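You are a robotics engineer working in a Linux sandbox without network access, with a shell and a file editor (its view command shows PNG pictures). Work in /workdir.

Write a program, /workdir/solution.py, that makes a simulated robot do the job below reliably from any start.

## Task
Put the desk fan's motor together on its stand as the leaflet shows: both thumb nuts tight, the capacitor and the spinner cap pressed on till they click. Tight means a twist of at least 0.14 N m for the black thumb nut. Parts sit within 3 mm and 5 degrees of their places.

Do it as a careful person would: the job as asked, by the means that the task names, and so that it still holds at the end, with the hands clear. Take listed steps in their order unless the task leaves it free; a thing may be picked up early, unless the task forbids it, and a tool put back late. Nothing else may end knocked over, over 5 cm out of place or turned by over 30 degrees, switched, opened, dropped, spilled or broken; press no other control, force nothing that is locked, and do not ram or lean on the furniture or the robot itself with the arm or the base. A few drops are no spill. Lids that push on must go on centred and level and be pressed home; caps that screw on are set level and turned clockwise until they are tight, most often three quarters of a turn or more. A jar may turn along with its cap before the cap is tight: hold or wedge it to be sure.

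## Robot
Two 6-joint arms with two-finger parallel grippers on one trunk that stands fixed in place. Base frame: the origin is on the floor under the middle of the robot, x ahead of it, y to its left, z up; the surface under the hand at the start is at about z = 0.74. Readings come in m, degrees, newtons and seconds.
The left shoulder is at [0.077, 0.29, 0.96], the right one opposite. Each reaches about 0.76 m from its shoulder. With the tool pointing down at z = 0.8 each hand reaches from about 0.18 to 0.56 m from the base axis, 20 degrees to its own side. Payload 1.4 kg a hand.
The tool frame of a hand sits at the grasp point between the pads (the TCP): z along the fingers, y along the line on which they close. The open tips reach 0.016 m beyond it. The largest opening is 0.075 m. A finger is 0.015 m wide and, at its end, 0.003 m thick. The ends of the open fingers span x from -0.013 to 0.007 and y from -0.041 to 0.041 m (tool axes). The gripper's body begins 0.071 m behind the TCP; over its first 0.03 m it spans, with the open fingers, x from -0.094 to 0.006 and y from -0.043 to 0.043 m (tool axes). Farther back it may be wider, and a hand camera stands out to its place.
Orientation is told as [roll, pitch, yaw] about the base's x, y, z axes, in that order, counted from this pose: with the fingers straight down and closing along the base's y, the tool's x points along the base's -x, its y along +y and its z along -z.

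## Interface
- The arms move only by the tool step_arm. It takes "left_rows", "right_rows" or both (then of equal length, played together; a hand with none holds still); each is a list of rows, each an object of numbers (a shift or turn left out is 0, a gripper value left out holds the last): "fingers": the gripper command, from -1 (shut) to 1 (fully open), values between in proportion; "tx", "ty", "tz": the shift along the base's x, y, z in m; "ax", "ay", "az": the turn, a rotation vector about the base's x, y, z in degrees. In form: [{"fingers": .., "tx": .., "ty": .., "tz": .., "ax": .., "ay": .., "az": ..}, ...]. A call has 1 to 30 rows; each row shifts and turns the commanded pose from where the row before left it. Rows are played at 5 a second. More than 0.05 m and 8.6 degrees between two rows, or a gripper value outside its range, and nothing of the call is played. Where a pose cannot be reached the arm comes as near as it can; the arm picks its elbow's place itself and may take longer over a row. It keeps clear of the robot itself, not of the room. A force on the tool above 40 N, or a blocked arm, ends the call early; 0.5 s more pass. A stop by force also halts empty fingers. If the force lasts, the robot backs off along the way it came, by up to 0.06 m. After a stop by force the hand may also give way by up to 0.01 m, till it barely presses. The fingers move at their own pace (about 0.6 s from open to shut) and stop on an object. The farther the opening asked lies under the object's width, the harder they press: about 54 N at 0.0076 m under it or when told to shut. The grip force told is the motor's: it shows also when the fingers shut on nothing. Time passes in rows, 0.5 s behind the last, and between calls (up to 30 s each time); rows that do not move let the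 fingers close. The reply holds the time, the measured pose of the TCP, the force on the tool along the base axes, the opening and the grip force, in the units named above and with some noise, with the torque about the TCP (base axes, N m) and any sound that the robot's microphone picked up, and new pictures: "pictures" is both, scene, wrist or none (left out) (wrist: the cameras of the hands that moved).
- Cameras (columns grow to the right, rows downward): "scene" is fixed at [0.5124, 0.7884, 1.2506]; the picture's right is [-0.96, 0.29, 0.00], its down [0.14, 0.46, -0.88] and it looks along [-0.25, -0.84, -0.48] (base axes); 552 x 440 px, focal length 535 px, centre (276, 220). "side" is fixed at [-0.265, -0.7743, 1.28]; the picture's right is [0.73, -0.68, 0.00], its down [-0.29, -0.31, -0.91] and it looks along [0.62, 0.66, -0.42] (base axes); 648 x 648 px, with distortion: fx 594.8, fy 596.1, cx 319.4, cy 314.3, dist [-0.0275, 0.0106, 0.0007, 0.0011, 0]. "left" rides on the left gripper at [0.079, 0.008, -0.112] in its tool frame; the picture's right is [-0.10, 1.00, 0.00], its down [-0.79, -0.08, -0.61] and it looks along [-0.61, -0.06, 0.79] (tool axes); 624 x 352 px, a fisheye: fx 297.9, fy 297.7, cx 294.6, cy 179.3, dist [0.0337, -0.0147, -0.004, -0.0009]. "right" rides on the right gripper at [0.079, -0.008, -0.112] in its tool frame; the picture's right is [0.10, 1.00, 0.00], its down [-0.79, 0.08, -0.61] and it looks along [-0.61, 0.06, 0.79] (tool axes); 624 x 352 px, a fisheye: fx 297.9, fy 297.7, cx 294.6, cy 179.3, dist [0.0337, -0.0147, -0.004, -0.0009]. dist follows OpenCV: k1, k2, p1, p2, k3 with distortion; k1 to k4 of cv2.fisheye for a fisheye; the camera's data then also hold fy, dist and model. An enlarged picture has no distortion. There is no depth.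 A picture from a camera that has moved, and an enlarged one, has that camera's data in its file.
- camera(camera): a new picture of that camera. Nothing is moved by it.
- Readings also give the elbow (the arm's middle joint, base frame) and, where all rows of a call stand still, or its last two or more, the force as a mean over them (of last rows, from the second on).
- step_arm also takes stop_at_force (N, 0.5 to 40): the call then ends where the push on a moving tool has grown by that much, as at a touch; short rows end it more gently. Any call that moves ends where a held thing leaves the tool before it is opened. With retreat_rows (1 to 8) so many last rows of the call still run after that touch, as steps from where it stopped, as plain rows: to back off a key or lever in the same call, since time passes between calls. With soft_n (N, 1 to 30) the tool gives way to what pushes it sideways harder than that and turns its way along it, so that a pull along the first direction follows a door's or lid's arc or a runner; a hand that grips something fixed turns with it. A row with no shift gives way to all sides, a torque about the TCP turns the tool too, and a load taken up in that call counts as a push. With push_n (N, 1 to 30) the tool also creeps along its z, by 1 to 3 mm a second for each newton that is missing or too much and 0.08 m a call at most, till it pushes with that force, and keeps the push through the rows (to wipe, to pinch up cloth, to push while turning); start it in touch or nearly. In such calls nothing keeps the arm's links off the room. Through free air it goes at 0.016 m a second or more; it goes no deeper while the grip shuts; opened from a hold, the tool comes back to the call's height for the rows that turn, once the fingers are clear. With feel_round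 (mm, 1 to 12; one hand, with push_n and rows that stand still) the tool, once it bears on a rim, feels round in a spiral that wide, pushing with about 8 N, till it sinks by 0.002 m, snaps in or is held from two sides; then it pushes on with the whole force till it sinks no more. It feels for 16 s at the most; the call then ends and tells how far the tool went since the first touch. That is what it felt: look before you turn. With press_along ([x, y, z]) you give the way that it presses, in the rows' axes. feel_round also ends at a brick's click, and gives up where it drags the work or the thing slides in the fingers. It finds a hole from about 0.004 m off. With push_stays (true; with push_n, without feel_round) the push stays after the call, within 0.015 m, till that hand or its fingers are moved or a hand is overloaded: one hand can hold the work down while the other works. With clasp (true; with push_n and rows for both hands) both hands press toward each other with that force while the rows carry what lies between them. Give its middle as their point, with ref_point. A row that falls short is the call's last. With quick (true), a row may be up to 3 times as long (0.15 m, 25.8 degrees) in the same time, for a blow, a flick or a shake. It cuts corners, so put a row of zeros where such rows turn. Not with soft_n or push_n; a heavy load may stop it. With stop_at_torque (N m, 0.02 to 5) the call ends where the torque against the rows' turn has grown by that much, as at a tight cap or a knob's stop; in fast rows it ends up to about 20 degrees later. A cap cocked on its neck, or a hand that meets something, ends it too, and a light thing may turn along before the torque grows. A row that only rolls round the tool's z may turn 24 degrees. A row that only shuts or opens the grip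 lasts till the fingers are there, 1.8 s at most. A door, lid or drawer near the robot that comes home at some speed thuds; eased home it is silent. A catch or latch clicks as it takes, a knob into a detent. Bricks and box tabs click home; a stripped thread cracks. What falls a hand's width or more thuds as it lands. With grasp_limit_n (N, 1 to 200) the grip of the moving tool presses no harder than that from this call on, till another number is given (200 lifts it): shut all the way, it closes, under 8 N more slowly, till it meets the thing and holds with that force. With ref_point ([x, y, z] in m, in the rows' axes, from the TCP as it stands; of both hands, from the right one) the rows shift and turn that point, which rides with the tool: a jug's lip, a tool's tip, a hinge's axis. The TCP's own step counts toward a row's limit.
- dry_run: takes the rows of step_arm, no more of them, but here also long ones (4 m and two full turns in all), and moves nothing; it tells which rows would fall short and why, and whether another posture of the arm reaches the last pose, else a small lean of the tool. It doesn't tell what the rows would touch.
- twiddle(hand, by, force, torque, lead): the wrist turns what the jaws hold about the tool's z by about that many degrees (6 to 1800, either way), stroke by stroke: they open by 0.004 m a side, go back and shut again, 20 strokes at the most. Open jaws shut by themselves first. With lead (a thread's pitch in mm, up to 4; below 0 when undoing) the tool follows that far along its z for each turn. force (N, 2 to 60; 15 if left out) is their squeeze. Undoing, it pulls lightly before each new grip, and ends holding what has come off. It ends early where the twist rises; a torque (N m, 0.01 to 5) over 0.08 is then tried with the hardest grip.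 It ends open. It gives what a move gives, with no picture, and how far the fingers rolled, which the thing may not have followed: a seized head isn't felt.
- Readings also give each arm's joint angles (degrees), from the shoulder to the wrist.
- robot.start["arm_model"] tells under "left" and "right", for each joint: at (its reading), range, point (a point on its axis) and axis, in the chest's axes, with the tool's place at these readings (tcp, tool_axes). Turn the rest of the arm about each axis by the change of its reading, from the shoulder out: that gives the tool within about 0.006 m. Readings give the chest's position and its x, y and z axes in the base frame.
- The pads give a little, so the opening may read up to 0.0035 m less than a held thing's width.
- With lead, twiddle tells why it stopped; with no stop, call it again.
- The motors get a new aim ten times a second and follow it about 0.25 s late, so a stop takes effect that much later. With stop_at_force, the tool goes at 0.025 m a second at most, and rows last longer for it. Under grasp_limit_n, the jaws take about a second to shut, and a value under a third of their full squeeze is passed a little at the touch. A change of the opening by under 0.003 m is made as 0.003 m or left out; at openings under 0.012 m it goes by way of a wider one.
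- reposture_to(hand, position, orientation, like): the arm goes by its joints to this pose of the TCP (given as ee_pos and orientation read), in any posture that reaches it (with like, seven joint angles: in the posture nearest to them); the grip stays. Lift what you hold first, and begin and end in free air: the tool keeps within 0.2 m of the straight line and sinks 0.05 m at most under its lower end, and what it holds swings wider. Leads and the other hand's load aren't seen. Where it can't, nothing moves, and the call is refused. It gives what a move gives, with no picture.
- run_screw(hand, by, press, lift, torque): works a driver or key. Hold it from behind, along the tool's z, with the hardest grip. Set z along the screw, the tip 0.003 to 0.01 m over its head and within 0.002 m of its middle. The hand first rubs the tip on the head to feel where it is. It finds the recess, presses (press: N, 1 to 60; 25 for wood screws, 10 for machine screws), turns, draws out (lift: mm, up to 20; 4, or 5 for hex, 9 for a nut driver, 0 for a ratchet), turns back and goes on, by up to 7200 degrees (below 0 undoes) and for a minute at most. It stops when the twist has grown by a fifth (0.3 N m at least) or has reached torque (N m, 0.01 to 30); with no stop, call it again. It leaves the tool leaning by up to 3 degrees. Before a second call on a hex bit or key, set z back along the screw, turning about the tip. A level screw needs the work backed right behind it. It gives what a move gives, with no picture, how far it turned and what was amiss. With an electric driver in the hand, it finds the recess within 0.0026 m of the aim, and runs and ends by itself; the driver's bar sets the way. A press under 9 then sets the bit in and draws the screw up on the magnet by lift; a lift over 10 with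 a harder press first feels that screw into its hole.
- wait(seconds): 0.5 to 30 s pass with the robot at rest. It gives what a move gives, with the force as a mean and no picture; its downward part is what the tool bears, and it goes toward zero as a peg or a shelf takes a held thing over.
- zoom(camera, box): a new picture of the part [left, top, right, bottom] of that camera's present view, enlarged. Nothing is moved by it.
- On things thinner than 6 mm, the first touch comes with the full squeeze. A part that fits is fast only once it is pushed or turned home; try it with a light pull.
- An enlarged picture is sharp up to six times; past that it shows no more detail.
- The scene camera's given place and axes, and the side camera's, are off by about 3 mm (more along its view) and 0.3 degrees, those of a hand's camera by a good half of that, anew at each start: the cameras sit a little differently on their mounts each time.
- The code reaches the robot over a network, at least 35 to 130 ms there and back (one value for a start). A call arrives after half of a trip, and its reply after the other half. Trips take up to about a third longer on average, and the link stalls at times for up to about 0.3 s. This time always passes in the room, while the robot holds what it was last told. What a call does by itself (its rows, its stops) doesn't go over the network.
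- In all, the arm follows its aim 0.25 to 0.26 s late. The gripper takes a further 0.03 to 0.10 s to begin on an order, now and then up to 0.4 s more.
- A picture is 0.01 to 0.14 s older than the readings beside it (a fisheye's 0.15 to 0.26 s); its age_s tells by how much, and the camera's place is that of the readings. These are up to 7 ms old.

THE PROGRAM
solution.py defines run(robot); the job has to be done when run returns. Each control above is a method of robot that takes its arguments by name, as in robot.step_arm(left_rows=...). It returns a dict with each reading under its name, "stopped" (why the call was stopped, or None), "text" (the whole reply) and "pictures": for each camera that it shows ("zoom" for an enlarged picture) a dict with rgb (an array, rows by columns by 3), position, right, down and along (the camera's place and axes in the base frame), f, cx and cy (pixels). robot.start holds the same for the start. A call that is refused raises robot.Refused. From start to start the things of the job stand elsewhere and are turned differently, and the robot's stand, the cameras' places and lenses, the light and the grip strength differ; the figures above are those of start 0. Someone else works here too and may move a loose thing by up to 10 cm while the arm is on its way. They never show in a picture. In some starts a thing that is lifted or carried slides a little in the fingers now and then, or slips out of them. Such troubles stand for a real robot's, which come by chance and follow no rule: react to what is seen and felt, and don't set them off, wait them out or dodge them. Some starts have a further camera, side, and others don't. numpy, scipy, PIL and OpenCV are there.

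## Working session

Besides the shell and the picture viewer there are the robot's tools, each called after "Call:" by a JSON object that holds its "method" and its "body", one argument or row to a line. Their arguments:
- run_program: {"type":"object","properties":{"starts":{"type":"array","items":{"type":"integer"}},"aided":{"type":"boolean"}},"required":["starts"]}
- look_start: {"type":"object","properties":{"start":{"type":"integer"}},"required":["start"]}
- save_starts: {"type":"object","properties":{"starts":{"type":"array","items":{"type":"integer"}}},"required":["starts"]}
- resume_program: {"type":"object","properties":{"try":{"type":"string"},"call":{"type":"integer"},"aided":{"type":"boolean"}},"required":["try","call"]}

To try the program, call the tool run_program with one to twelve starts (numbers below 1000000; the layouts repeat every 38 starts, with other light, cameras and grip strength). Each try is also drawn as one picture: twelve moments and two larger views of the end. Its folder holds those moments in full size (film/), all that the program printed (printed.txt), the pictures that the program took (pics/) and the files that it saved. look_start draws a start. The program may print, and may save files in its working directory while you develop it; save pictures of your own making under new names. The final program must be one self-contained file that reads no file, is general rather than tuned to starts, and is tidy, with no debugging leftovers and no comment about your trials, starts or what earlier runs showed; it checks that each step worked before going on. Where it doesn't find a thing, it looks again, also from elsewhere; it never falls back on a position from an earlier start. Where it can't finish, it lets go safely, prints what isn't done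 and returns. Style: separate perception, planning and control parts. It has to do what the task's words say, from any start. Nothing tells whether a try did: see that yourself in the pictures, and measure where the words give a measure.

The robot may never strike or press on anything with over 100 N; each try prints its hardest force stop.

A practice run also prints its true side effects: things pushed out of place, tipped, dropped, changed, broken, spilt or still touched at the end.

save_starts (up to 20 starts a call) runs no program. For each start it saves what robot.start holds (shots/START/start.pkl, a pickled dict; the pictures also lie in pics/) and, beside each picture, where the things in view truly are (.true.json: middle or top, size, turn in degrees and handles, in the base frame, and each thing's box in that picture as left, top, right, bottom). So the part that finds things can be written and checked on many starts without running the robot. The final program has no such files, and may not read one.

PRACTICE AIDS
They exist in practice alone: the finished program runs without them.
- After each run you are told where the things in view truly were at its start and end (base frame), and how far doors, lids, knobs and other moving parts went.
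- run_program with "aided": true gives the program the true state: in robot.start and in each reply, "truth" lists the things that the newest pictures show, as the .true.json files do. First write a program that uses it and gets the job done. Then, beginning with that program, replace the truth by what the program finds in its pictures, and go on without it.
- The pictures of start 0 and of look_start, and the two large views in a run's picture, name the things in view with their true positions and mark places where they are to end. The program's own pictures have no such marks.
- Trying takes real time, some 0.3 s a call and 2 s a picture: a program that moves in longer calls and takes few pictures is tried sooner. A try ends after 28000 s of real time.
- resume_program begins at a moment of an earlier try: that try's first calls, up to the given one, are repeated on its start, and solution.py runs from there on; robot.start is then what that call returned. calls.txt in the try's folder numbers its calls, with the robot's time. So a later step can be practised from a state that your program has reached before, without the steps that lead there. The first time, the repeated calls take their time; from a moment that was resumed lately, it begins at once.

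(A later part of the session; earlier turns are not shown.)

```bash
cd /workdir && cat src/35_world.py src/40_eyes.py
```

```text
# ======================================================================================
# What is believed of the room
# ======================================================================================

KINDS = (STAND, SMALL_BOARD, LARGE_BOARD, BUSH, STATOR, ROTOR, COLLAR, SHELL, NUT, NUT, CAPACITOR, BLADE, CAP)
STATES = 2 * 28 + 6 * len(KINDS)


class Room:
    pose = np.eye(4)

    def slopes(self, point):
        return np.zeros((6, STATES))


ROOM = Room()


def read_pose(readings, side):
    rotation = Rotation.from_euler("xyz", readings[side + "_orientation"], degrees=True).as_matrix()
    return pose(readings[side + "_ee_pos"], rotation @ TOOL_DOWN)


class Hand:
    """An arm's joint readings (q), its opening, its camera's place on it and what it holds."""

    def __init__(self, side, start, states):
        self.side, self.states = side, states
        self.chain = Chain(start["arm_model"][side], np.array(start["chest position"]))
        self.model = TrueArm(self.chain)
        self.base = self.chain.points[0]
        self.lens = Picture(start["pictures"][side])
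        self.told_mount = inverse(read_pose(start, side)) @ self.lens.pose
        self.mount = self.told_mount
        self.q, self.gap = self.chain.solve(read_pose(start, side)), start[side + "_finger_gap"]
        self.q_when_seen = self.q
        self.load = None

    @property
    def pose(self):
        return self.model.forward(self.q)

    def bodies(self):
        T = self.pose
        return [(hand_shape(self.gap), T), (CAMERA_BODY, T)]

    def slopes(self, point):
        out = np.zeros((6, STATES))
        out[:, self.states] = self.model.slopes(self.q, point)
        return out

    def correct(self, step):
        self.model.errors += step[self.states]


class Thing:
    """A thing of the job. Its pose is kept in the frame of its parent: the room, the stand or a hand."""

    def __init__(self, kind, states):
        self.kind, self.shape, self.states = kind, kind.shape, states
        self.parent, self.local = ROOM, None
        self.fitted = False

    @property
    def found(self):
        return self.local is not None

    @property
    def pose(self):
        return self.parent.pose @ self.local

    @property
    def centre(self):
        return carry(self.pose, self.kind.middle)

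    def slopes(self, point):
        out = self.parent.slopes(point)
        out[:, self.states] = lever(point - self.pose[:3, 3]) @ both(self.parent.pose[:3, :3])
        return out

    def correct(self, step):
        if self.found:
            self.local = nudged(self.local, step[self.states])


class World:
    """A Kalman filter over the errors of both arms and the poses of the things."""

    def __init__(self, start):
        self.hands = [Hand(side, start, slice(28 * k, 28 * k + 28)) for k, side in enumerate(("left", "right"))]
        self.things = [Thing(kind, slice(56 + 6 * k, 62 + 6 * k)) for k, kind in enumerate(KINDS)]
        self.stand, self.boards, self.parts = self.things[0], self.things[1:3], self.things[3:]
        self.workplace = np.array([(0.25, -0.55), (0.68, 0.5)])
        self.keep_out, self.fixtures = [(UNKNOWN_TABLE, np.eye(4))], [(ROBOT_SHELF, np.eye(4))]
        self.covariance = np.diag(np.r_[np.tile(self.hands[0].model.doubt, 2), np.zeros(STATES - 56)] ** 2)

    def of_kind(self, kind):
        return [thing for thing in self.things if thing.kind is kind]

    def loose_parts(self, *left_out):
        return [part for part in self.parts if part.found and part.parent is ROOM and part not in left_out]

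    def mark_out(self):
        """Sets the workplace round the boards. Behind them stand the leaflet and things that are not part of the job."""
        small, large = (board.centre for board in self.boards)
        self.workplace = np.array([(small[0] - 0.195, large[1] - 0.22), (small[0] + 0.18, small[1] + 0.12)])
        behind = max(carry(thing.pose, thing.shape.hull)[:, 0].max() for thing in self.things[:3])
        self.fixtures += [(LEAFLET, pose((behind + 8 * MM, small[1], 0))), (CLOTH, pose(small * (1, 1, 0)))]

    def bodies(self, *left_out):
        return [(thing.shape, thing.pose) for thing in self.things if thing.found and thing not in left_out]

    def place(self, thing, parent, T, doubt):
        """Starts afresh with the thing at T on its parent; doubt is a covariance in the room's axes."""
        thing.parent, thing.local = parent, inverse(parent.pose) @ T
        self.covariance[thing.states, :] = self.covariance[:, thing.states] = 0
        self.loosen(thing, doubt)

    def loosen(self, thing, doubt):
        axes = both(thing.parent.pose[:3, :3])
        self.covariance[thing.states, thing.states] += axes.T @ doubt @ axes

    def _slopes(self, thing, observer):
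        point = thing.pose[:3, 3]
        return thing.slopes(point) - observer.slopes(point)

    def doubt(self, thing, observer):
        """Covariance of the thing's pose as it would show to the observer."""
        slopes = self._slopes(thing, observer)
        return slopes @ self.covariance @ slopes.T

    def forget_play(self, hand):
        """The farther an arm has moved since its last picture, the less is known of the play in it."""
        kept = np.exp(-0.03 - np.abs(hand.q - hand.q_when_seen).sum() / np.radians(50))
        play = np.arange(STATES)[hand.states][TrueArm.PLAY]
        hand.model.errors[TrueArm.PLAY] *= kept
        self.covariance[play, :] *= kept
        self.covariance[:, play] *= kept
        self.covariance[play, play] += (1 - kept ** 2) * TrueArm.PLAY_SIZE ** 2
        hand.q_when_seen = hand.q

    def observe(self, thing, observer, T, information):
        """Takes in that the thing shows at T from where the observer is believed to be."""
        seen, axes = inverse(observer.pose) @ T, observer.pose[:3, :3]
        done = np.zeros(STATES)
        for _ in range(3):
            turned = both(observer.pose[:3, :3] @ axes.T)
            weight, slopes = turned @ information @ turned.T, self._slopes(thing, observer)
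            shared = self.covariance @ slopes.T
            gain = shared @ np.linalg.solve(weight @ slopes @ shared + np.eye(6), weight)
            step = gain @ (twist_between(thing.pose, observer.pose @ seen) + slopes @ done) - done
            for item in self.hands + self.things:
                item.correct(step)
            done += step
        self.covariance -= gain @ shared.T
        self.covariance = (self.covariance + self.covariance.T) / 2
# ======================================================================================
# Measuring things with the hand cameras
# ======================================================================================

GOOD_FIT = 0.5


def sober(fit, thing, eye):
    """The information in a fit, less what small faults of the shape and the lens take from it."""
    shape, T = thing.shape, fit.pose
    centre = carry(T, shape.centre)
    distance = np.linalg.norm(centre - eye)
    depth = distance * (0.001 + 0.08 * MM / shape.radius)
    floor = doubt_of((0.1 * MM, 0.1 * MM, depth), 0.06 + np.degrees(0.08 * MM / shape.radius),
                     frame=swing(UP, centre - eye))
    if thing.kind.fold == 0:
        floor += doubt_of(0, 0, 90, T[:3, :3])
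    floor = lever(T[:3, 3] - centre) @ floor @ lever(T[:3, 3] - centre).T
    return np.linalg.solve(np.eye(6) + fit.information @ floor, fit.information)


def reach_of(shape, T, doubt):
    """How far the shape's edges may lie from where they are expected."""
    moves = [lever(corner - T[:3, 3])[:3] for corner in carry(T, shape.hull[::max(1, len(shape.hull) // 12)])]
    return 2.5 * np.sqrt(max(np.linalg.eigvalsh(move @ doubt @ move.T)[-1] for move in moves))


def attitudes(kind):
    """Rotations that stand for the ways in which a loose thing may lie: flat on a level, and leaning on something."""
    def spun(rotation, step):
        return [yawed(a) @ rotation for a in range(0, 180 if kind.two_way or kind.fold else 360, step)]

    def leaning(degrees, count):
        return [about(yawed(a)[0], degrees) for a in np.linspace(0, 360, count, endpoint=False)]

    lying = [way for side in kind.sides for way in spun(side, 15)]
    if kind.fold == 0:
        upright, tilted = [np.eye(3)], leaning(22, 8) + leaning(45, 10) + leaning(68, 12)
        if not kind.two_way:
            upright, tilted = upright + leaning(180, 1), tilted + leaning(115, 12) + leaning(155, 8)
        return upright + lying, tilted
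    upright = [yawed(a) for a in np.arange(0, 360 / kind.fold, 10)]
    if kind.tumbles:
        faces = [about((0, 1, 0), a) for a in (25, -25, 65, 115)]
        faces += [about((1, 0, 0), a) @ face for a in (18, -18) for face in (np.eye(3), kind.sides[0])]
        faces += [about((1, 0, 0), a) @ kind.sides[0] for a in (38, -38)]
        return upright + lying, [way for face in faces for way in spun(face, 15)]
    return upright, [lean @ way for way in upright for lean in leaning(11, 5) if kind.seats]


class Eyes:
    def __init__(self, robot, world):
        self.robot, self.world = robot, world
        self.random = np.random.default_rng(0)

    def adopt(self, hand, data):
        picture = Picture(data)
        picture.hand = hand
        hand.q = hand.chain.solve(picture.pose @ inverse(hand.told_mount))
        self.world.forget_play(hand)
        return self.aligned(picture)

    def aligned(self, picture):
        """Puts the picture's camera where it is now believed to be."""
        picture.pose = picture.hand.pose @ picture.hand.mount
        picture.blockers = [body for hand in self.world.hands for body in hand.bodies()[:1 + (hand is not picture.hand)]]
        return picture

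    def wide(self, hand):
        return self.adopt(hand, self.robot.camera(camera=hand.side)["pictures"][hand.side])

    def zoom(self, hand, points, margin):
        """An enlarged picture of these points and the margin (m) around them; None if they are out of view."""
        lens = hand.lens
        lens.pose = hand.pose @ hand.mount
        pixels = lens.project(points)
        margin *= lens.pixels_per_metre(np.mean(points, axis=0))
        low, high = np.maximum(pixels.min(0) - margin, 0), np.minimum(pixels.max(0) + margin, lens.size)
        if np.any(high - low < 8):
            return None
        half = np.minimum(np.maximum((high - low) / 2, 52), lens.size / 2)
        middle = np.clip((low + high) / 2, half, lens.size - half)
        corners = [int(round(value)) for value in np.r_[middle - half, middle + half]]
        return self.adopt(hand, self.robot.zoom(camera=hand.side, box=corners)["pictures"]["zoom"])

    def close_up(self, hand, thing):
        doubt = self.world.doubt(thing, hand)
        margin = reach_of(thing.shape, thing.pose, doubt) + 3 * MM
        return self.zoom(hand, carry(thing.pose, thing.shape.hull), margin)

    def match(self, picture, thing):
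        """The best fit of a thing near where it is expected."""
        self.aligned(picture)
        shape, T, others = thing.shape, thing.pose, self.world.bodies(thing)
        doubt = self.world.doubt(thing, picture.hand)
        reach = reach_of(shape, T, doubt)
        belief = T, np.linalg.inv(4 * doubt + doubt_of(0.5 * MM, 0.5))
        starts = [T]
        if reach > 4 * MM:
            twists = self.random.multivariate_normal(np.zeros(6), doubt, int(min(reach / MM, 30)))
            guesses = [T] + [nudged(T, twist) for twist in twists]
            starts += slide_outlines(picture, shape, guesses, reach, others, 3, max(0.5 * MM, shape.radius / 100))
        fits = [fit_edges([picture], shape, start, min(reach + 0.5 * MM, 4 * MM), belief, others) for start in starts]
        return max(fits, key=lambda fit: fit.score)

    def accept(self, picture, thing, fit):
        self.world.observe(thing, picture.hand, fit.pose, sober(fit, thing, picture.eye))

    def measure(self, hand, thing, picture=None):
        """Looks at a thing where it is expected and takes in what shows; tells whether it was there."""
        picture = picture or self.close_up(hand, thing)
        if picture is None:
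            return False
        fit = self.match(picture, thing)
        if fit.score < GOOD_FIT or fit.share < 0.15:
            return False
        self.accept(picture, thing, fit)
        return True

    def calibrate(self, picture):
        """Finds the camera's true place on the hand from the open fingers in a wide picture."""
        hand = picture.hand
        picture.blockers = []
        belief = hand.pose, np.linalg.inv(doubt_of(2 * MM, 0.15))
        fit = fit_edges([picture], hand_shape(hand.gap), hand.pose, 5 * MM, belief)
        if fit.score > GOOD_FIT:
            hand.mount = inverse(fit.pose) @ picture.pose
        return fit

    def identify(self, picture, thing, guess, reach):
        """The best fit of a thing that lies any way up, with its middle within reach of where the guess has it."""
        self.aligned(picture)
        shape, middle, others = thing.shape, thing.kind.middle, self.world.bodies(thing)
        centre, grain = carry(guess, middle), max(0.5 * MM, shape.radius / 60)
        best, most = Fit(guess), 0.0
        for rotations, give, favour in zip(attitudes(thing.kind), (1.0, 12.0), (1.06, 1.0)):
            guesses = [pose(centre - rotation @ middle, rotation) for rotation in rotations]
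            starts = slide_outlines(picture, shape, guesses, reach, others, 5, grain) if guesses else []
            firmness = np.linalg.inv(doubt_of(5 * MM, give if thing.kind.seats else 3.0, 20))
            for T in starts + [guess] * (give == 1.0 or tilt_of(guess) > 3):
                up = min(rotations, key=lambda way: -way[2] @ T[2, :3])[2]
                belief = pose(T[:3, 3], T[:3, :3] @ swing(up, T[2, :3])) if give == 1.0 else T, firmness
                fit = fit_edges([picture], shape, T, max(2 * MM, shape.radius / 8), belief, others)
                merit = favour * Outline(picture, shape, fit.pose, others, 5000).explained() if fit.score else 0.0
                if merit > most:
                    best, most = fit, merit
        return best
```

```bash
cd /workdir && cat src/50_plan.py
```

```text
# ======================================================================================
# Planning
# ======================================================================================

PAD_SPOTS = ((1, 10, 0.0), (1, 7, 0.1), (1, 12.5, 0.4), (3.7, 13, 1.2), (-2.5, 13, 1.2))
PAD = np.array([1, 0, 10]) * MM
WIDEST = 0.075
HIGHEST = 0.985
APPROACH = 30 * MM
TRAVEL_MARGIN = 20 * MM


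def gaps(poses, bodies, obstacles, most, floor=TABLE):
    """For each tool pose: how far, up to most, the bodies on the tool are from the floor and the obstacles."""
    least = np.full(len(poses), most)
    for shape, local in bodies:
        T = poses @ local
        corners = carry(T, shape.hull)
        low, high = corners.min(1), corners.max(1)
        least = np.minimum(least, low[:, 2] - floor)
        for other, U, other_low, other_high in obstacles:
            near = np.flatnonzero(np.all((low < other_high + most) & (high > other_low - most), axis=1))
            relative = inverse(U) @ T[near]
            for solid, probes, X in ((other, shape.probes, relative), (shape, other.probes, inverse(relative))):
                if len(near):
                    distances = solid.distance(carry(X, probes).reshape(-1, 3), most)
                    least[near] = np.minimum(least[near], distances.reshape(len(near), -1).min(1))
    return least


def boxed(bodies):
    """Obstacles, each with the box around it."""
    return [(shape, T, carry(T, shape.hull).min(0), carry(T, shape.hull).max(0)) for shape, T in bodies]


def bare_hand(gap):
    return [(hand_shape(gap), np.eye(4)), (CAMERA_BODY, np.eye(4))]


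def loaded_hand(hand, gap):
    return bare_hand(gap) + ([(hand.load.shape, hand.load.local)] if hand.load else [])


def covers(body, point):
    """Whether the point lies within the box round a body, or just over it."""
    corners = carry(body[1], body[0].hull)
    return np.all(np.abs(point - np.clip(point, corners.min(0), corners.max(0))) < 3 * MM)


def drawn_out(T, distance):
    """The tool raised in such a way that the open fingers slide off what is between them."""
    across = T[:3, 1]
    return shifted(T, distance * unit(UP - across * across[2]))


def raised(T, heights):
    return shifted(T, np.multiply.outer(heights, UP))


def steepness(T):
    """Degrees between the fingers and straight down."""
    return np.degrees(np.arccos(np.clip(-T[..., 2, 2], -1, 1)))


def lowest(shape, poses):
    return carry(poses, shape.hull)[..., 2].min(-1)


def footprint(kind):
    """The radius that a thing takes up on the table."""
    return np.linalg.norm((kind.shape.hull - kind.middle)[:, :3 if kind.sides else 2], axis=1).max()


def turned_about(T, point, rotation):
    return pose(point, rotation) @ pose(-np.asarray(point)) @ T


class Holds:
    """Ways to grip a thing: the tool's poses in its frame, by direction (rows) and by the place of the pads."""

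    def __init__(self, poses, widths, costs):
        self.poses, self.widths, self.costs = np.array(poses), np.array(widths), np.array(costs)

    @staticmethod
    @functools.lru_cache(maxsize=None)
    def of(kind):
        """All holds on a kind, but for those that its symmetry gives."""
        leans = np.arange(-180, 180, 5)
        yaws = np.arange(0, 360 // kind.fold, 15 if kind.fold == 3 else 90) if kind.fold else [0]
        ways = [(way, kind.widths[int(yaw % 180 == 0)], kind.holds, 0.0) for yaw in yaws for way in tool_rotation(yaw, leans)]
        if kind.tumbles:
            ways += [(about((1, 0, 0), side) @ way, kind.widths[2], np.full_like(kind.holds, kind.middle[2]), 2.0)
                     for side in (90, -90) for way in tool_rotation(0, leans if kind.fold else [0])]
        spots = list(itertools.product(range(len(kind.holds)), PAD_SPOTS))
        return Holds([[pose(heights[rank] * UP - way @ (x, 0, z) * MM, way) for rank, (x, z, _) in spots]
                      for way, _, heights, _ in ways], [width for _, width, _, _ in ways],
                     [[way[3] + 0.3 * rank + spot[2] for rank, spot in spots] for way in ways])


class Options:
    """The costs of the tool's poses for each hold (rows) at each place of a thing (columns).

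    The room round a pose is slow to work out, so only the poses that promise most are probed.
    """

    def __init__(self, planner, hand, thing, holds, goal, rows=True):
        self.planner, self.holds, self.goal = planner, holds, goal
        poses = goal.places[None] @ holds.poses[:, :1]
        steep, askew = steepness(poses), np.abs(poses[..., 2, 1])
        usable = (steep < goal.steepest) & (askew < 0.45) & np.reshape(rows, (-1, 1))
        costs = np.full(usable.shape, np.inf)
        costs[usable] = (steep[usable] / 25) ** 2 + (askew[usable] / 0.2) ** 2 + np.maximum(
            planner.strain(hand, poses[usable]), 0.7 * planner.strain(hand, raised(poses[usable], goal.rise)))
        way, place = np.nonzero(np.isfinite(costs + goal.costs))
        ends = np.array([(5.5, 0, 16), (-3.3, 0, 16), (-94, 0, -70), (88, 0, -105)]) * MM
        heights = np.einsum("nj,nvkj->nvk", goal.places[place, 2, :3], carry(holds.poses, ends)[way]).min(2)
        heights += (goal.places[:, 2, 3] - lowest(thing.shape, goal.places))[place, None]
        heights -= (askew[way, place] * (holds.widths[way] / 2 + 6 * MM))[:, None]
        low = np.where(heights > 1.2 * MM, 2 * np.maximum(1 - heights / (3.5 * MM), 0) ** 2, np.inf)
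        self.costs = np.full((*holds.costs.shape, len(goal.places)), np.inf, np.float32)
        self.costs[way, :, place] = (costs + goal.costs)[way, place][:, None] + low
        self.costs = self.costs.reshape(-1, len(goal.places))
        self.openings = np.zeros(self.costs.shape, np.float32)
        self.boards = boxed([(board.shape, board.pose) for board in planner.world.boards])
        self.obstacles = planner.obstacles(*planner.world.boards, *([] if goal.taking else [thing]))

    def hoped(self):
        return self.costs.min(1)

    def known(self):
        return np.where(self.openings > 0, self.costs, np.inf)

    def probe(self, other_costs, scatter):
        """Works out the room at the poses that are cheapest together with the other costs of their holds."""
        totals = np.where(self.openings > 0, np.inf, self.costs + other_costs[:, None]).ravel()
        chosen = np.flatnonzero(np.isfinite(totals))
        chosen = chosen[np.argsort(totals[chosen] + scatter * self.planner.random.normal(size=len(chosen)))[:60]]
        rows, columns = np.unravel_index(chosen, self.costs.shape)
        widths = self.holds.widths[rows // self.holds.costs.shape[1]]
        for width in np.unique(widths):
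            at = rows[widths == width], columns[widths == width]
            poses = self.goal.places[at[1]] @ self.holds.poses.reshape(-1, 4, 4)[at[0]]
            clear = gaps(poses, bare_hand(width)[:1], self.boards, 2 * MM) > MM
            best = np.full(len(poses), np.inf)
            self.openings[at] = width
            for extra in (12 * MM, 7 * MM) if self.goal.taking else (6 * MM,):
                opening, open_to = min(width + extra, WIDEST), np.flatnonzero(clear & (best > 1))
                room = gaps(poses[open_to], bare_hand(opening), self.obstacles, 6 * MM, 0.0)
                room[gaps(poses[open_to], bare_hand(opening)[:1], self.boards, 2 * MM) < MM] = 0
                cost = np.where(room > 1.3 * MM, 4 * (1 - room / (6 * MM)) ** 2 + (extra == 7 * MM) / 2, np.inf)
                better = open_to[cost < best[open_to]]
                self.openings[at[0][better], at[1][better]] = opening
                best[open_to] = np.minimum(best[open_to], cost)
            self.costs[at] += best

    def best(self, row):
        column = self.known()[row].argmin()
        return Reach(self.goal.places[column], self.holds.poses.reshape(-1, 4, 4)[row],
                     self.holds.widths[row // self.holds.costs.shape[1]], float(self.openings[row, column]))


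class Goal:
    """Places for a thing, each with a cost. The tool comes down on them from rise above, no steeper than steepest."""

    def __init__(self, places, costs=0.0, steepest=56, rise=APPROACH, taking=False):
        self.places, self.costs = np.array(places).reshape(-1, 4, 4), costs
        self.steepest, self.rise, self.taking = steepest, rise, taking


class Reach:
    """A thing's place, the tool's pose in its frame, the width there and the opening of the fingers round it."""

    def __init__(self, place, hold, width, opening):
        self.place, self.hold, self.width, self.opening = place, hold, width, opening
        self.pose = place @ hold


class Planner:
    def __init__(self, world):
        self.world = world
        self.random = np.random.default_rng(0)

    def obstacles(self, *left_out):
        held = [hand.load for hand in self.world.hands]
        return boxed(self.world.bodies(*left_out, *held) + self.world.fixtures + self.world.keep_out)

    def strain(self, hand, poses):
        """The cost of tool poses for the arm: infinite out of reach."""
        q = hand.model.solve(poses)
        slack = hand.chain.slack(q)
        with np.errstate(invalid="ignore"):
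            cost = (np.maximum(12 - slack, 0) / 5) ** 2 + (q[..., 5] / 2.5) ** 2
        return np.where(slack > 2.5, cost, np.inf)

    # ---- paths

    def _lifted(self, hand, q, height):
        """A posture with the tool turned as at q but at this height, as little nearer to the base as need be."""
        T = hand.model.forward(q)
        inward = unit((hand.base - T[:3, 3]) * (1, 1, 0))
        options = hand.model.solve(shifted(T, max(height - T[2, 3], 0) * UP + np.outer(np.arange(0, 0.2, 0.01), inward)))
        options = options[hand.chain.slack(options) > 3]
        return options[0] if len(options) else q

    def _detours(self, hand, start, goal):
        yield []
        for height in (0.83, 0.87, 0.91, 0.95):
            first, last = self._lifted(hand, start, height), self._lifted(hand, goal, height)
            yield [first, last]
            yield [first, np.r_[last[:5], first[5]], last]
            yield [first, np.r_[first[:5], last[5]], last]
        for _ in range(40):
            height = self.random.uniform(0.85, 0.97)
            first, last = self._lifted(hand, start, height), self._lifted(hand, goal, height)
            between = (first + last) / 2 + self.random.normal(size=6) * np.radians([10, 15, 15, 20, 10, 40])
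            if hand.chain.slack(between) > 3:
                yield [first, between, last]

    def route(self, hand, goal, gap):
        """Postures that lead clear of everything to the goal, and the room at each; None if there are none."""
        bodies = loaded_hand(hand, gap)
        obstacles = self.obstacles() + boxed([b for other in self.world.hands if other is not hand for b in other.bodies()])
        best, best_spare = None, -0.4 * TRAVEL_MARGIN
        for vias in self._detours(hand, hand.q, goal):
            stops = [hand.q] + vias + [goal]
            legs = [np.linspace(a, b, 2 + int(np.abs(b - a).max() / np.radians(2.5)))[1:] for a, b in zip(stops, stops[1:])]
            path = np.vstack([hand.q] + legs)
            slack = hand.chain.slack(path)
            if slack.min() < min(slack[0], slack[-1], 2) - 0.5:
                continue
            poses = hand.model.forward(path)
            room = gaps(poses, bodies, obstacles, 1.5 * TRAVEL_MARGIN)
            tips = carry(poses, [(0, 0, 0), (0.05, 0, 0)])
            way = np.r_[0, np.cumsum(np.linalg.norm(np.diff(tips, axis=0), axis=2).max(1))]
            ends = np.minimum(room[[0, -1]], 0.6 * room[[0, -1]])
            needed = np.minimum(np.minimum(ends[0] + 0.15 * way, ends[1] + 0.15 * (way[-1] - way)), TRAVEL_MARGIN)
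            spare = (room - needed).min()
            if spare >= -1e-6:
                return path, room
            if spare > best_spare and np.all(room > 0.5 * needed):
                best, best_spare = (path, room), spare
        return best

    # ---- views

    def view(self, hand, point, distance, shunned=(), facing=None):
        """A pose of the tool whose camera sees the point past the fingers, from about this distance, not along
        the shunned directions and, if facing is given, from that side or its opposite. None if there is none."""
        grid = np.meshgrid(np.arange(0, 360, 15), np.arange(-20, 41, 10), distance * np.array([0.85, 1, 1.2, 1.45]))
        yaws, leans, distances = (values.ravel() for values in grid)
        rotations = tool_rotation(yaws, leans)
        sights = rotations @ hand.mount[:3, :3] @ unit((0, -0.3, 1))
        eyes = point - sights * distances[:, None]
        poses = pose(eyes - rotations @ hand.mount[:3, 3], rotations)
        costs = self.strain(hand, poses) + 6 * (1 + sights[:, 2]) + (4 * np.log(distances / distance)) ** 2
        costs += np.nan_to_num(np.abs(hand.model.solve(poses) - hand.q).max(1)) / 3
        for sight in shunned:
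            costs += 8 * np.exp((sights @ sight - 1) / 0.06)
        if facing is not None:
            costs += 25 * np.maximum(0.55 - np.abs(sights @ facing), 0)
        costs[poses[:, 2, 3] > HIGHEST] = np.inf
        obstacles, others = self.obstacles(), [body for body in self.world.bodies() if not covers(body, point)]
        for k in np.argsort(costs)[:min(np.isfinite(costs).sum(), 150)]:
            hidden = any(shape.blocks(carry(inverse(T), [point]), carry(inverse(T), eyes[k]))[0] for shape, T in others)
            if not hidden and gaps(poses[k:k + 1], loaded_hand(hand, hand.gap), obstacles, 0.02)[0] > 0.015:
                return poses[k]
        return None

    # ---- grasps

    def _cheapest(self, holds, tables):
        """The hold that is cheapest over all these options, as its cost and a reach for each; None if none is clear."""
        own = holds.costs.ravel()
        for trial in range(40):
            for k, table in enumerate(tables):
                costs = [other.known().min(1) for other in tables[:k]] + [other.hoped() for other in tables[k + 1:]]
                table.probe(own + sum(costs), 0.2 + 0.12 * trial)
            totals = own + sum(table.known().min(1) for table in tables)
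            if totals.min() <= (own + sum(table.hoped() for table in tables)).min() + 0.3 + 0.25 * trial:
                break
        row = totals.argmin()
        return (totals[row], *[table.best(row) for table in tables]) if np.isfinite(totals[row]) else None

    def transfer(self, hand, thing, goal):
        """The cost of the best way for a hand to take a thing to the goal, the grasp and the release; or None."""
        holds = Holds.of(thing.kind)
        take = Options(self, hand, thing, holds, Goal(thing.pose @ thing.kind.alike, taking=True))
        rows = np.isfinite(take.hoped()).reshape(holds.costs.shape).any(1)
        return self._cheapest(holds, [take, Options(self, hand, thing, holds, goal, rows)]) if rows.any() else None

    def release(self, hand, width, goal):
        """The best way to bring what the hand holds to the goal, or None."""
        holds = Holds([[inverse(hand.load.local)]], [width], [[0.0]])
        found = self._cheapest(holds, [Options(self, hand, hand.load, holds, goal)])
        return found and found[1]

    # ---- goals

    def seat(self, thing, seat, steepest, short):
        """The thing on its seat, or short of it, any way round that will do."""
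        kind = thing.kind
        ways = pose(rotation=turns(UP, np.radians(np.arange(0, 360, 10)))) if kind is BLADE else kind.alike
        return Goal(raised(self.world.stand.pose @ seat @ ways, short), 0.0, steepest, kind.mouth + 14 * MM - short)

    def spots(self, hand, thing, count=4):
        """Free points on the boards or between them at a good distance from the hand's base, with their costs."""
        world, radius = self.world, footprint(thing.kind)
        small, large = (board.centre for board in world.boards)
        points = np.array([(x, y, TABLE) for x in small[0] + np.arange(-0.13, 0.11, 0.012)
                           for y in np.arange(large[1] - 0.07, small[1] + 0.045, 0.012)])
        costs = ((np.linalg.norm((points - hand.base)[:, :2], axis=1) - 0.36) / 0.04) ** 2
        for board in world.boards:
            outside = (np.abs(carry(inverse(board.pose), points)) - board.shape.hull.max(0))[:, :2].max(1)
            costs[np.abs(outside) < min(radius, 0.03) + 10 * MM] = np.inf
            points[outside < 0, 2] = BOARD_TOP
        for other in [world.stand] + world.loose_parts(thing):
            room = np.linalg.norm((points - other.centre)[:, :2], axis=1) - radius - footprint(other.kind)
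            costs += np.where(room > 15 * MM, (8 if other.kind.mouth < 20 * MM else 12) * np.maximum(1 - room / 0.07, 0) ** 2, np.inf)
        found = []
        while len(found) < count and np.isfinite(costs.min()):
            found.append((points[costs.argmin()], costs.min()))
            costs[np.linalg.norm(points - found[-1][0], axis=1) < 0.05] = np.inf
        return found

    def set_down(self, hand, thing, upright):
        """The thing on a free spot: on its foot, or so near to it that it drops on it; or else on its side."""
        kind = thing.kind
        if not upright:
            ways = [(about((0, 1, 0), side * degrees), cost) for side in (1, -1) for degrees, cost in ((90, 0), (103, 3))]
        elif kind.tumbles:
            axes = [(0, 1, 0), (1, 0, 0)][:1 + bool(kind.fold)]
            ways = [(about(axis, degrees), (degrees / 9) ** 2) for axis in axes for degrees in (0, 8, -8, 16, -16)]
        else:
            ways = [(np.eye(3), 0.0)]
        places, costs = [], []
        for (point, spot_cost), (way, way_cost), yaw in itertools.product(self.spots(hand, thing), ways, range(0, 360, 20)):
            T = pose(point - yawed(yaw) @ way @ kind.middle, yawed(yaw) @ way)
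            places.append(raised(T, point[2] - lowest(kind.shape, T)))
            away = T[:3, 2] @ unit((point - hand.base) * (1, 1, 0))
            costs.append(spot_cost + way_cost + (0 if upright else 3 * abs(away) + 5 * max(away, 0)))
        return Goal(places, np.array(costs), rise=APPROACH)

    def site_cost(self, T):
        """How awkward it is to work on the stand at these poses."""
        left, right = self.world.hands

        def beyond(hand, seat):
            span = np.linalg.norm((carry(T, seat[:3, 3]) - hand.base)[..., :2], axis=-1)
            return (np.maximum(span - 0.42, 0) / 0.035) ** 2 + (np.maximum(0.28 - span, 0) / 0.03) ** 2

        costs = 1.5 * beyond(left, CAP.seats[0]) + beyond(right, SHELL.seats[0]) + 0.5 * beyond(left, CAPACITOR.seats[0])
        for seat in NUT.seats:
            costs += 0.2 * beyond(left, seat) + 0.5 * np.minimum(beyond(left, seat), beyond(right, seat))
        for part in self.world.loose_parts():
            room = np.linalg.norm((carry(T, STAND.middle) - part.centre)[..., :2], axis=-1) - footprint(part.kind)
            costs += 4 * np.maximum(1 - (room - 0.07) / 0.06, 0) ** 2
        return costs

    def sites(self):
        """The stand at the better places to which it can be slid; None if it stands well enough."""
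        world, here = self.world, self.world.stand.pose
        yaw, near = heading(here[:3, 0]), world.workplace[0, 0] + 0.035
        places = np.array([pose((x, y, TABLE), yawed(yaw + by)) for x in near + np.arange(0.055, 0.24, 0.015)
                           for y in np.arange(-0.09, 0.1, 0.015) for by in range(-75, 76, 15)])
        places = places[carry(places, STAND.shape.hull)[..., 0].min(1) > near]
        twists = np.array([twist_between(here, T) for T in places])
        costs = self.site_cost(places) + 1.0 + np.linalg.norm(twists[:, :3], axis=1) / 0.15 + (twists[:, 5] / 1.0) ** 2
        obstacles, plate, found = self.obstacles(world.stand), [(STAND.shape, np.eye(4))], []
        needed = np.minimum(gaps(here[None], plate, obstacles, 0.02, 0.0) + np.linspace(-MM, 0.02, 7), 15 * MM)
        for k in np.argsort(costs)[:min(np.sum(costs < self.site_cost(here)), 200)]:
            way = np.array([nudged(here, share * twists[k]) for share in np.linspace(0, 1, 7)])
            if len(found) < 25 and np.all(gaps(way, plate, obstacles, 0.02, 0.0) >= needed):
                found.append(k)
        return Goal(places[found], 3 * costs[found], 40) if found else None

    def stroke(self, hand, nut, opening):
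        """The cost and the tool's poses of the best clockwise turn round a nut: long, clear and in easy reach."""
        obstacles, arcs = self.obstacles(nut, *self.world.of_kind(SHELL)), [(np.inf, None)]
        for lean in (0, 12, 24):
            rotations = tool_rotation(np.arange(360, -360, -7.5), lean)
            poses = pose(carry(nut.pose, 8.5 * MM * UP) - rotations @ PAD, rotations)
            seated = raised(poses[:48], NUT.seats[0][2, 3] - nut.local[2, 3])
            room = np.tile(gaps(seated, bare_hand(opening), obstacles, 6 * MM), 2)
            strain = np.maximum(self.strain(hand, poses), self.strain(hand, raised(poses, APPROACH)))
            costs = np.where(room > 2.5 * MM, strain + 3 * (1 - room / (6 * MM)) ** 2 + (lean / 15) ** 2, np.inf)
            with np.errstate(invalid="ignore"):
                smooth = np.abs(np.diff(hand.model.solve(poses), axis=0)).max(1) < 0.4
            arcs += [(costs[k:k + count].max() + 100 / count, poses[k:k + count])
                     for k in range(48) for count in range(5, 21) if smooth[k:k + count - 1].all()]
        return min(arcs, key=lambda arc: arc[0])
```

```bash
cd /workdir && cat src/60_arm.py src/65_seat.py src/70_job.py
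```

```text
# ======================================================================================
# Control
# ======================================================================================

STIFFNESS = np.array([80.0, 80.0, 80.0, 10.0, 10.0, 10.0])
STICKING = np.radians([0.19, 0.6, 0.33, 0.15, 0.26, 0.2])
HAIR, SCATTER = np.radians(0.06), np.radians(0.2)
LONGEST_ROW, WIDEST_TURN = 0.045, np.radians(7.8)


class Blocked(Exception):
    """An arm could not go where it was sent."""


class Setback(Exception):
    """A step has not worked out and has to be begun anew."""


class Arm:
    """Moves one arm. Its joints are springs (N m a radian) that stick, so the aim is kept ahead of each
    joint by what it sticks and by what it gives under the load. The aim itself cannot be read: it is
    reckoned from the rows and put right by how far the joints miss their goals in free air."""

    def __init__(self, robot, hand, planner):
        self.robot, self.hand, self.planner = robot, hand, planner
        self.aim, self.aim_doubt = hand.q.copy(), np.full(6, SCATTER ** 2)
        self.sticking = STICKING.copy()
        self.text = ""

    def take(self, reply, passed=()):
        """Takes in the readings of a reply; passed are the postures on the way there."""
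        hand = self.hand
        q = hand.chain.solve(read_pose(reply, hand.side))
        for motion in np.diff([hand.q, *passed, q], axis=0):
            hand.model.follow(motion)
        hand.q, hand.gap, self.text = q, reply[hand.side + "_finger_gap"], reply["text"]
        return reply

    def lose_aim(self):
        self.aim, self.aim_doubt = self.hand.q.copy(), np.full(6, np.radians(1) ** 2)

    def step(self, rows, passed=(), **options):
        return self.take(self.robot.step_arm(**{self.hand.side + "_rows": rows}, **options), passed)

    def _send(self, aims, passed=(), opening=None, quick=False):
        """Takes the aim through these postures, one a row."""
        poses, rows = self.hand.chain.forward(np.vstack([self.aim, *aims])), []
        for twist in map(twist_between, poses, poses[1:]):
            size = max(np.linalg.norm(twist[:3]) / 0.049, np.linalg.norm(twist[3:]) / np.radians(8.5))
            count = 1 + int(size / (3 if quick else 1))
            values = np.r_[twist[:3], np.degrees(twist[3:])] / count
            rows += [dict(zip(("tx", "ty", "tz", "ax", "ay", "az"), values.tolist())) for _ in range(count)]
        rows.append({})
        if opening is not None:
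            rows[0]["fingers"] = 2 * opening / WIDEST - 1
        heard = ""
        for first in range(0, len(rows), 30):
            reply = self.step(rows[first:first + 30], passed[first:first + 30][:-2], **({'quick': True} if quick else {}))
            self.text = heard = heard + self.text
            if reply["stopped"] or "out of reach" in reply["text"]:
                self.lose_aim()
                raise Blocked("the arm was stopped")
        self.aim = aims[-1].copy()

    def _give(self, q, push=0.0):
        """How far the joints give when the tool bears its load and pushes: by a force, or so many newtons down."""
        load = self.hand.load
        T, points, axes = self.hand.chain.frames(q)
        point = carry(T @ load.local, load.shape.centre * UP) if load else carry(T, (0, 0, 0.016))
        force = (load.kind.weight if load else 0) * UP + (push if np.ndim(push) else -push * UP)
        return np.cross(axes, point - points) @ force / STIFFNESS

    def play(self, postures, opening=None, push=None, quick=False):
        """Goes through the postures, one a row; with a push (N, downward), it may be in touch."""
        hand = self.hand
        at, way, aims = hand.q, np.zeros(6), []
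        for q in postures:
            moves = np.abs(q - at) > HAIR
            way, at = np.where(moves, np.sign(q - at), way), np.where(moves, q, at)
            aims.append(q + way * self.sticking + self._give(q, 0 if push is None else push))
            aims[-1][0] += abs(way[0]) * (way[0] * hand.model.BACKLASH - hand.model.trail)
        goal = aims[-1] - way * self.sticking - self._give(postures[-1])
        self._send(aims, postures if len(postures) > 4 else (), opening, quick)
        if push is None:
            miss = goal - hand.q
            gain = np.maximum(self.aim_doubt / (self.aim_doubt + SCATTER ** 2), 1 - 2 * SCATTER / (np.abs(miss) + 1e-9))
            self.aim -= gain * miss
            self.aim_doubt = self.aim_doubt * (1 - np.abs(way) * gain) + (SCATTER / 5) ** 2
            self.sticking = np.clip(self.sticking + 0.05 * way * np.clip(miss, -SCATTER, SCATTER), 0.7 * STICKING, 1.4 * STICKING)

    def postures(self, poses):
        postures = self.hand.model.solve(np.asarray(poses))
        if np.any(self.hand.chain.slack(postures) < 0):
            raise Blocked("out of reach")
        return postures

    def glide(self, T, step=10 * MM, **options):
        """Goes along the straight line to a pose of the tool."""
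        start = self.hand.pose
        twist = twist_between(start, T)
        count = 1 + int(max(np.linalg.norm(twist[:3]) / step, np.linalg.norm(twist[3:]) / np.radians(4)))
        self.play(self.postures([nudged(start, twist * k / count) for k in range(1, count + 1)]), **options)

    def settle(self, T, tolerance, point=(0, 0, 0.01), tries=4):
        """Corrects until the point (in the tool's frame) is where the pose T would have it."""
        for _ in range(tries):
            if np.linalg.norm((carry(self.hand.pose, point) - carry(T, point)) * (1, 1, 0.7)) < tolerance:
                break
            self.glide(T)

    def travel(self, T, opening=None):
        """Goes to a pose of the tool on a way that is clear of everything."""
        hand = self.hand
        route = self.planner.route(hand, self.postures(T), max(hand.gap, opening or 0))
        if not route:
            raise Blocked("no clear way")
        path, room = route
        poses = hand.chain.forward(path)
        twists = np.array(list(map(twist_between, poses, poses[1:])))
        pace = np.clip(0.2 + room[1:] / (1.5 * TRAVEL_MARGIN), 0.25, 1)
        rows = np.maximum(np.linalg.norm(twists[:, :3], axis=1) / LONGEST_ROW,
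                          np.linalg.norm(twists[:, 3:], axis=1) / WIDEST_TURN) / pace
        clock = np.r_[0, np.cumsum(rows + 1e-6)]
        ticks = np.linspace(0, max(clock[-1] - 0.3, 0), 1 + int(np.ceil(clock[-1])))[1:].tolist() + [clock[-1]]
        self.play(np.array([np.interp(ticks, clock, joint) for joint in path.T]).T, opening)

    def press(self, q, newtons):
        """Pushes straight down from the posture q, by 3 N more with each row."""
        aim = q + self._give(q, newtons)
        count = 1 + int(np.abs(aim - self.aim).max() / np.abs(self._give(q, 3) - self._give(q)).max())
        self._send(np.linspace(self.aim, aim, count + 1)[1:])

    def relax(self):
        """Takes the aim back to where the arm is, so that it neither bears nor presses."""
        self._send(np.linspace(self.aim, self.hand.q, 2 + int(np.abs(self.aim - self.hand.q).max() / 0.04))[1:])

    def open(self, opening):
        self.step([{"fingers": 2 * opening / WIDEST - 1}])

    def shut(self, newtons):
        self.step([{"fingers": -1.0}], grasp_limit_n=newtons)
class Seating:
    """Brings the thing in a hand down onto its seat on the stand."""

    def __init__(self, arm, eyes, seat, guide):
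        """The guide is the part, if any, into which or onto which the thing goes first."""
        self.arm, self.eyes, self.seat, self.guide = arm, eyes, seat, guide
        self.hand, self.thing, self.stand = arm.hand, arm.hand.load, eyes.world.stand
        self.mouth = self.thing.kind.mouth
        self.placed = None

    def choose(self, T):
        """Fixes which way round the thing goes, from the tool's pose at the seat."""
        wanted = inverse(self.stand.pose @ self.seat) @ T @ self.thing.local
        self.placed = self.seat @ min(self.thing.kind.alike, key=lambda way: np.abs(way - wanted).sum())

    def goal(self, height):
        """The tool's pose with the thing at this height over its seat."""
        T = raised(self.placed, height)
        if self.guide:
            origin, axis = self.guide.local[:3, 3], self.guide.local[:3, 2]
            level = carry(self.guide.local, self.guide.shape.hull)[:, 2].max()
            aside = (origin + axis * (level - origin[2]) / axis[2]) * (1, 1, 0)
            T = shifted(T, aside * np.clip(2 * height / self.mouth - 0.5, 0, 1))
        return self.stand.pose @ T @ inverse(self.thing.local)

    def height(self):
        here = inverse(self.stand.pose) @ self.thing.pose
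        return (carry(here, self.thing.shape.centre) - carry(self.placed, self.thing.shape.centre))[2]

    def look(self):
        if not self.eyes.measure(self.hand, self.stand):
            raise Setback("the stand is not where it was")
        if self.guide:
            self.eyes.measure(self.hand, self.guide)
        if not self.eyes.measure(self.hand, self.thing):
            raise Setback("it has slid in the fingers")

    def stir(self, widest, rocking):
        """Rubs the thing lightly round on what it has met, in a spiral, and rocks it by so many degrees."""
        height, steps = self.height() - 0.5 * MM, np.arange(27)
        T, pivot = self.goal(height), carry(self.stand.pose @ raised(self.placed, height), self.thing.shape.centre * UP)
        spiral = np.linspace(0.2, 1, 27) * widest * np.exp(1j * (0.8 * steps + self.eyes.random.uniform(0, 7)))
        cone = np.radians(rocking) * np.minimum(np.minimum(steps + 1, 26 - steps) / 3, 1) * np.exp(0.55j * steps)
        poses = [pose(pivot + (a.real, a.imag, 0), turn((b.real, b.imag, 0))) @ pose(-pivot) @ T
                 for a, b in zip(spiral, cone)]
        self.arm.play(self.arm.postures([*poses, raised(T, -1.5 * MM)]), push=0.9)

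    def sink(self, low):
        """Lowers the thing to a height over its seat; tells whether it got there."""
        while self.height() > low + 2 * MM:
            before = self.height()
            target = max(min(before - (4 if before > self.mouth - 4 * MM else 14) * MM, self.mouth - 2.5 * MM), low - MM)
            self.arm.glide(self.goal(target), 6 * MM, push=1.0)
            if self.height() > target + 2 * MM + 0.25 * (before - target - 5 * MM) and self.height() > low + 2 * MM:
                before = self.height()
                self.stir(*((4.4 * MM, 0) if before > self.mouth - 4 * MM else (1.5 * MM, 4)))
                if self.height() > before - 1.5 * MM:
                    return False
        return True

    def lower(self, low=0.0):
        arm = self.arm
        arm.travel(self.goal(self.mouth + 14 * MM))
        for attempt in range(8):
            if attempt % 2 == 0:
                self.look()
            arm.glide(self.goal(self.mouth + 3 * MM), 6 * MM)
            arm.settle(self.goal(self.mouth + 3 * MM), 1.1 * MM, self.thing.local[:3, 3], 3)
            if self.sink(low):
                return
            arm.glide(self.goal(self.mouth + 5 * MM), 6 * MM, push=0.0)
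        raise Setback("it does not go in")
# ======================================================================================
# The job
# ======================================================================================

class Job:
    def __init__(self, robot):
        self.robot = robot
        self.world = World(robot.start)
        self.eyes = Eyes(robot, self.world)
        self.planner = Planner(self.world)
        self.arms = [Arm(robot, hand, self.planner) for hand in self.world.hands]
        self.parked = set()

    def use(self, arm):
        """Gets the other arm out of the way."""
        self.parked.discard(arm)
        for other in set(self.arms) - self.parked - {arm}:
            side = np.sign(other.hand.base[1])
            other.travel(pose((0.27, 0.44 * side, 0.97), tool_rotation(20 * side)))
            self.parked.add(other)

    def rest_flat(self, thing):
        """Takes in that a thing stands flat on the table or a board, if it looks so."""
        T = thing.pose
        levels = [level for level in (TABLE, BOARD_TOP) if abs(T[2, 3] - level) < 3.5 * MM]
        if levels and tilt_of(T) < 3:
            flat = pose((*T[:2, 3], levels[0]), swing(T[:3, 2], UP) @ T[:3, :3])
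            self.world.observe(thing, ROOM, flat, np.linalg.inv(doubt_of((1, 1, 0.3 * MM), 0.2, 1000)))

    def take(self, arm, thing, onward, newtons):
        hand = arm.hand
        for _ in range(3):
            grasp = self.planner.picks(hand, thing, onward)
            if grasp is None:
                raise Setback("no grasp")
            hold = inverse(thing.pose) @ grasp.pose
            arm.travel(backed_off(grasp.pose, APPROACH), grasp.opening)
            if not self.eyes.measure(hand, thing):
                raise Setback("not there")
            self.rest_flat(thing)
            change = twist_between(grasp.pose, thing.pose @ hold)
            if np.linalg.norm(change[:3]) < 4 * MM and np.linalg.norm(change[3:]) < np.radians(3):
                break
        T = thing.pose @ hold; grasp.seen = grasp.pose @ inverse(hold)
        arm.glide(backed_off(T, 0.6 * APPROACH))
        arm.glide(T, 6 * MM)
        arm.settle(T, 0.8 * MM)
        arm.shut(newtons)
        if not grasp.width - 5 * MM < hand.gap < grasp.width + 2 * MM:
            raise Setback("missed")
        T, pad = thing.pose, carry(hand.pose, (0, 0, 10 * MM))
        across = hand.pose[:3, 1]
        T = pose(pad, swing(T[:3, :3] @ hold[:3, 1], across)) @ pose(-pad) @ T
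        T = shifted(T, across * ((pad - carry(T, thing.shape.centre * UP)) @ across))
        self.world.place(thing, hand, T, doubt_of((1.2 * MM, 0.5 * MM, 1.0 * MM), (1.5, 3), 1.5, hand.pose[:3, :3]))
        hand.load = thing
        return grasp

    def let_go(self, arm, parent, opening):
        hand, thing = arm.hand, arm.hand.load
        T = thing.pose
        arm.open(opening)
        hand.load = None
        self.world.place(thing, parent, T, doubt_of(1.0 * MM, 1.5))
```

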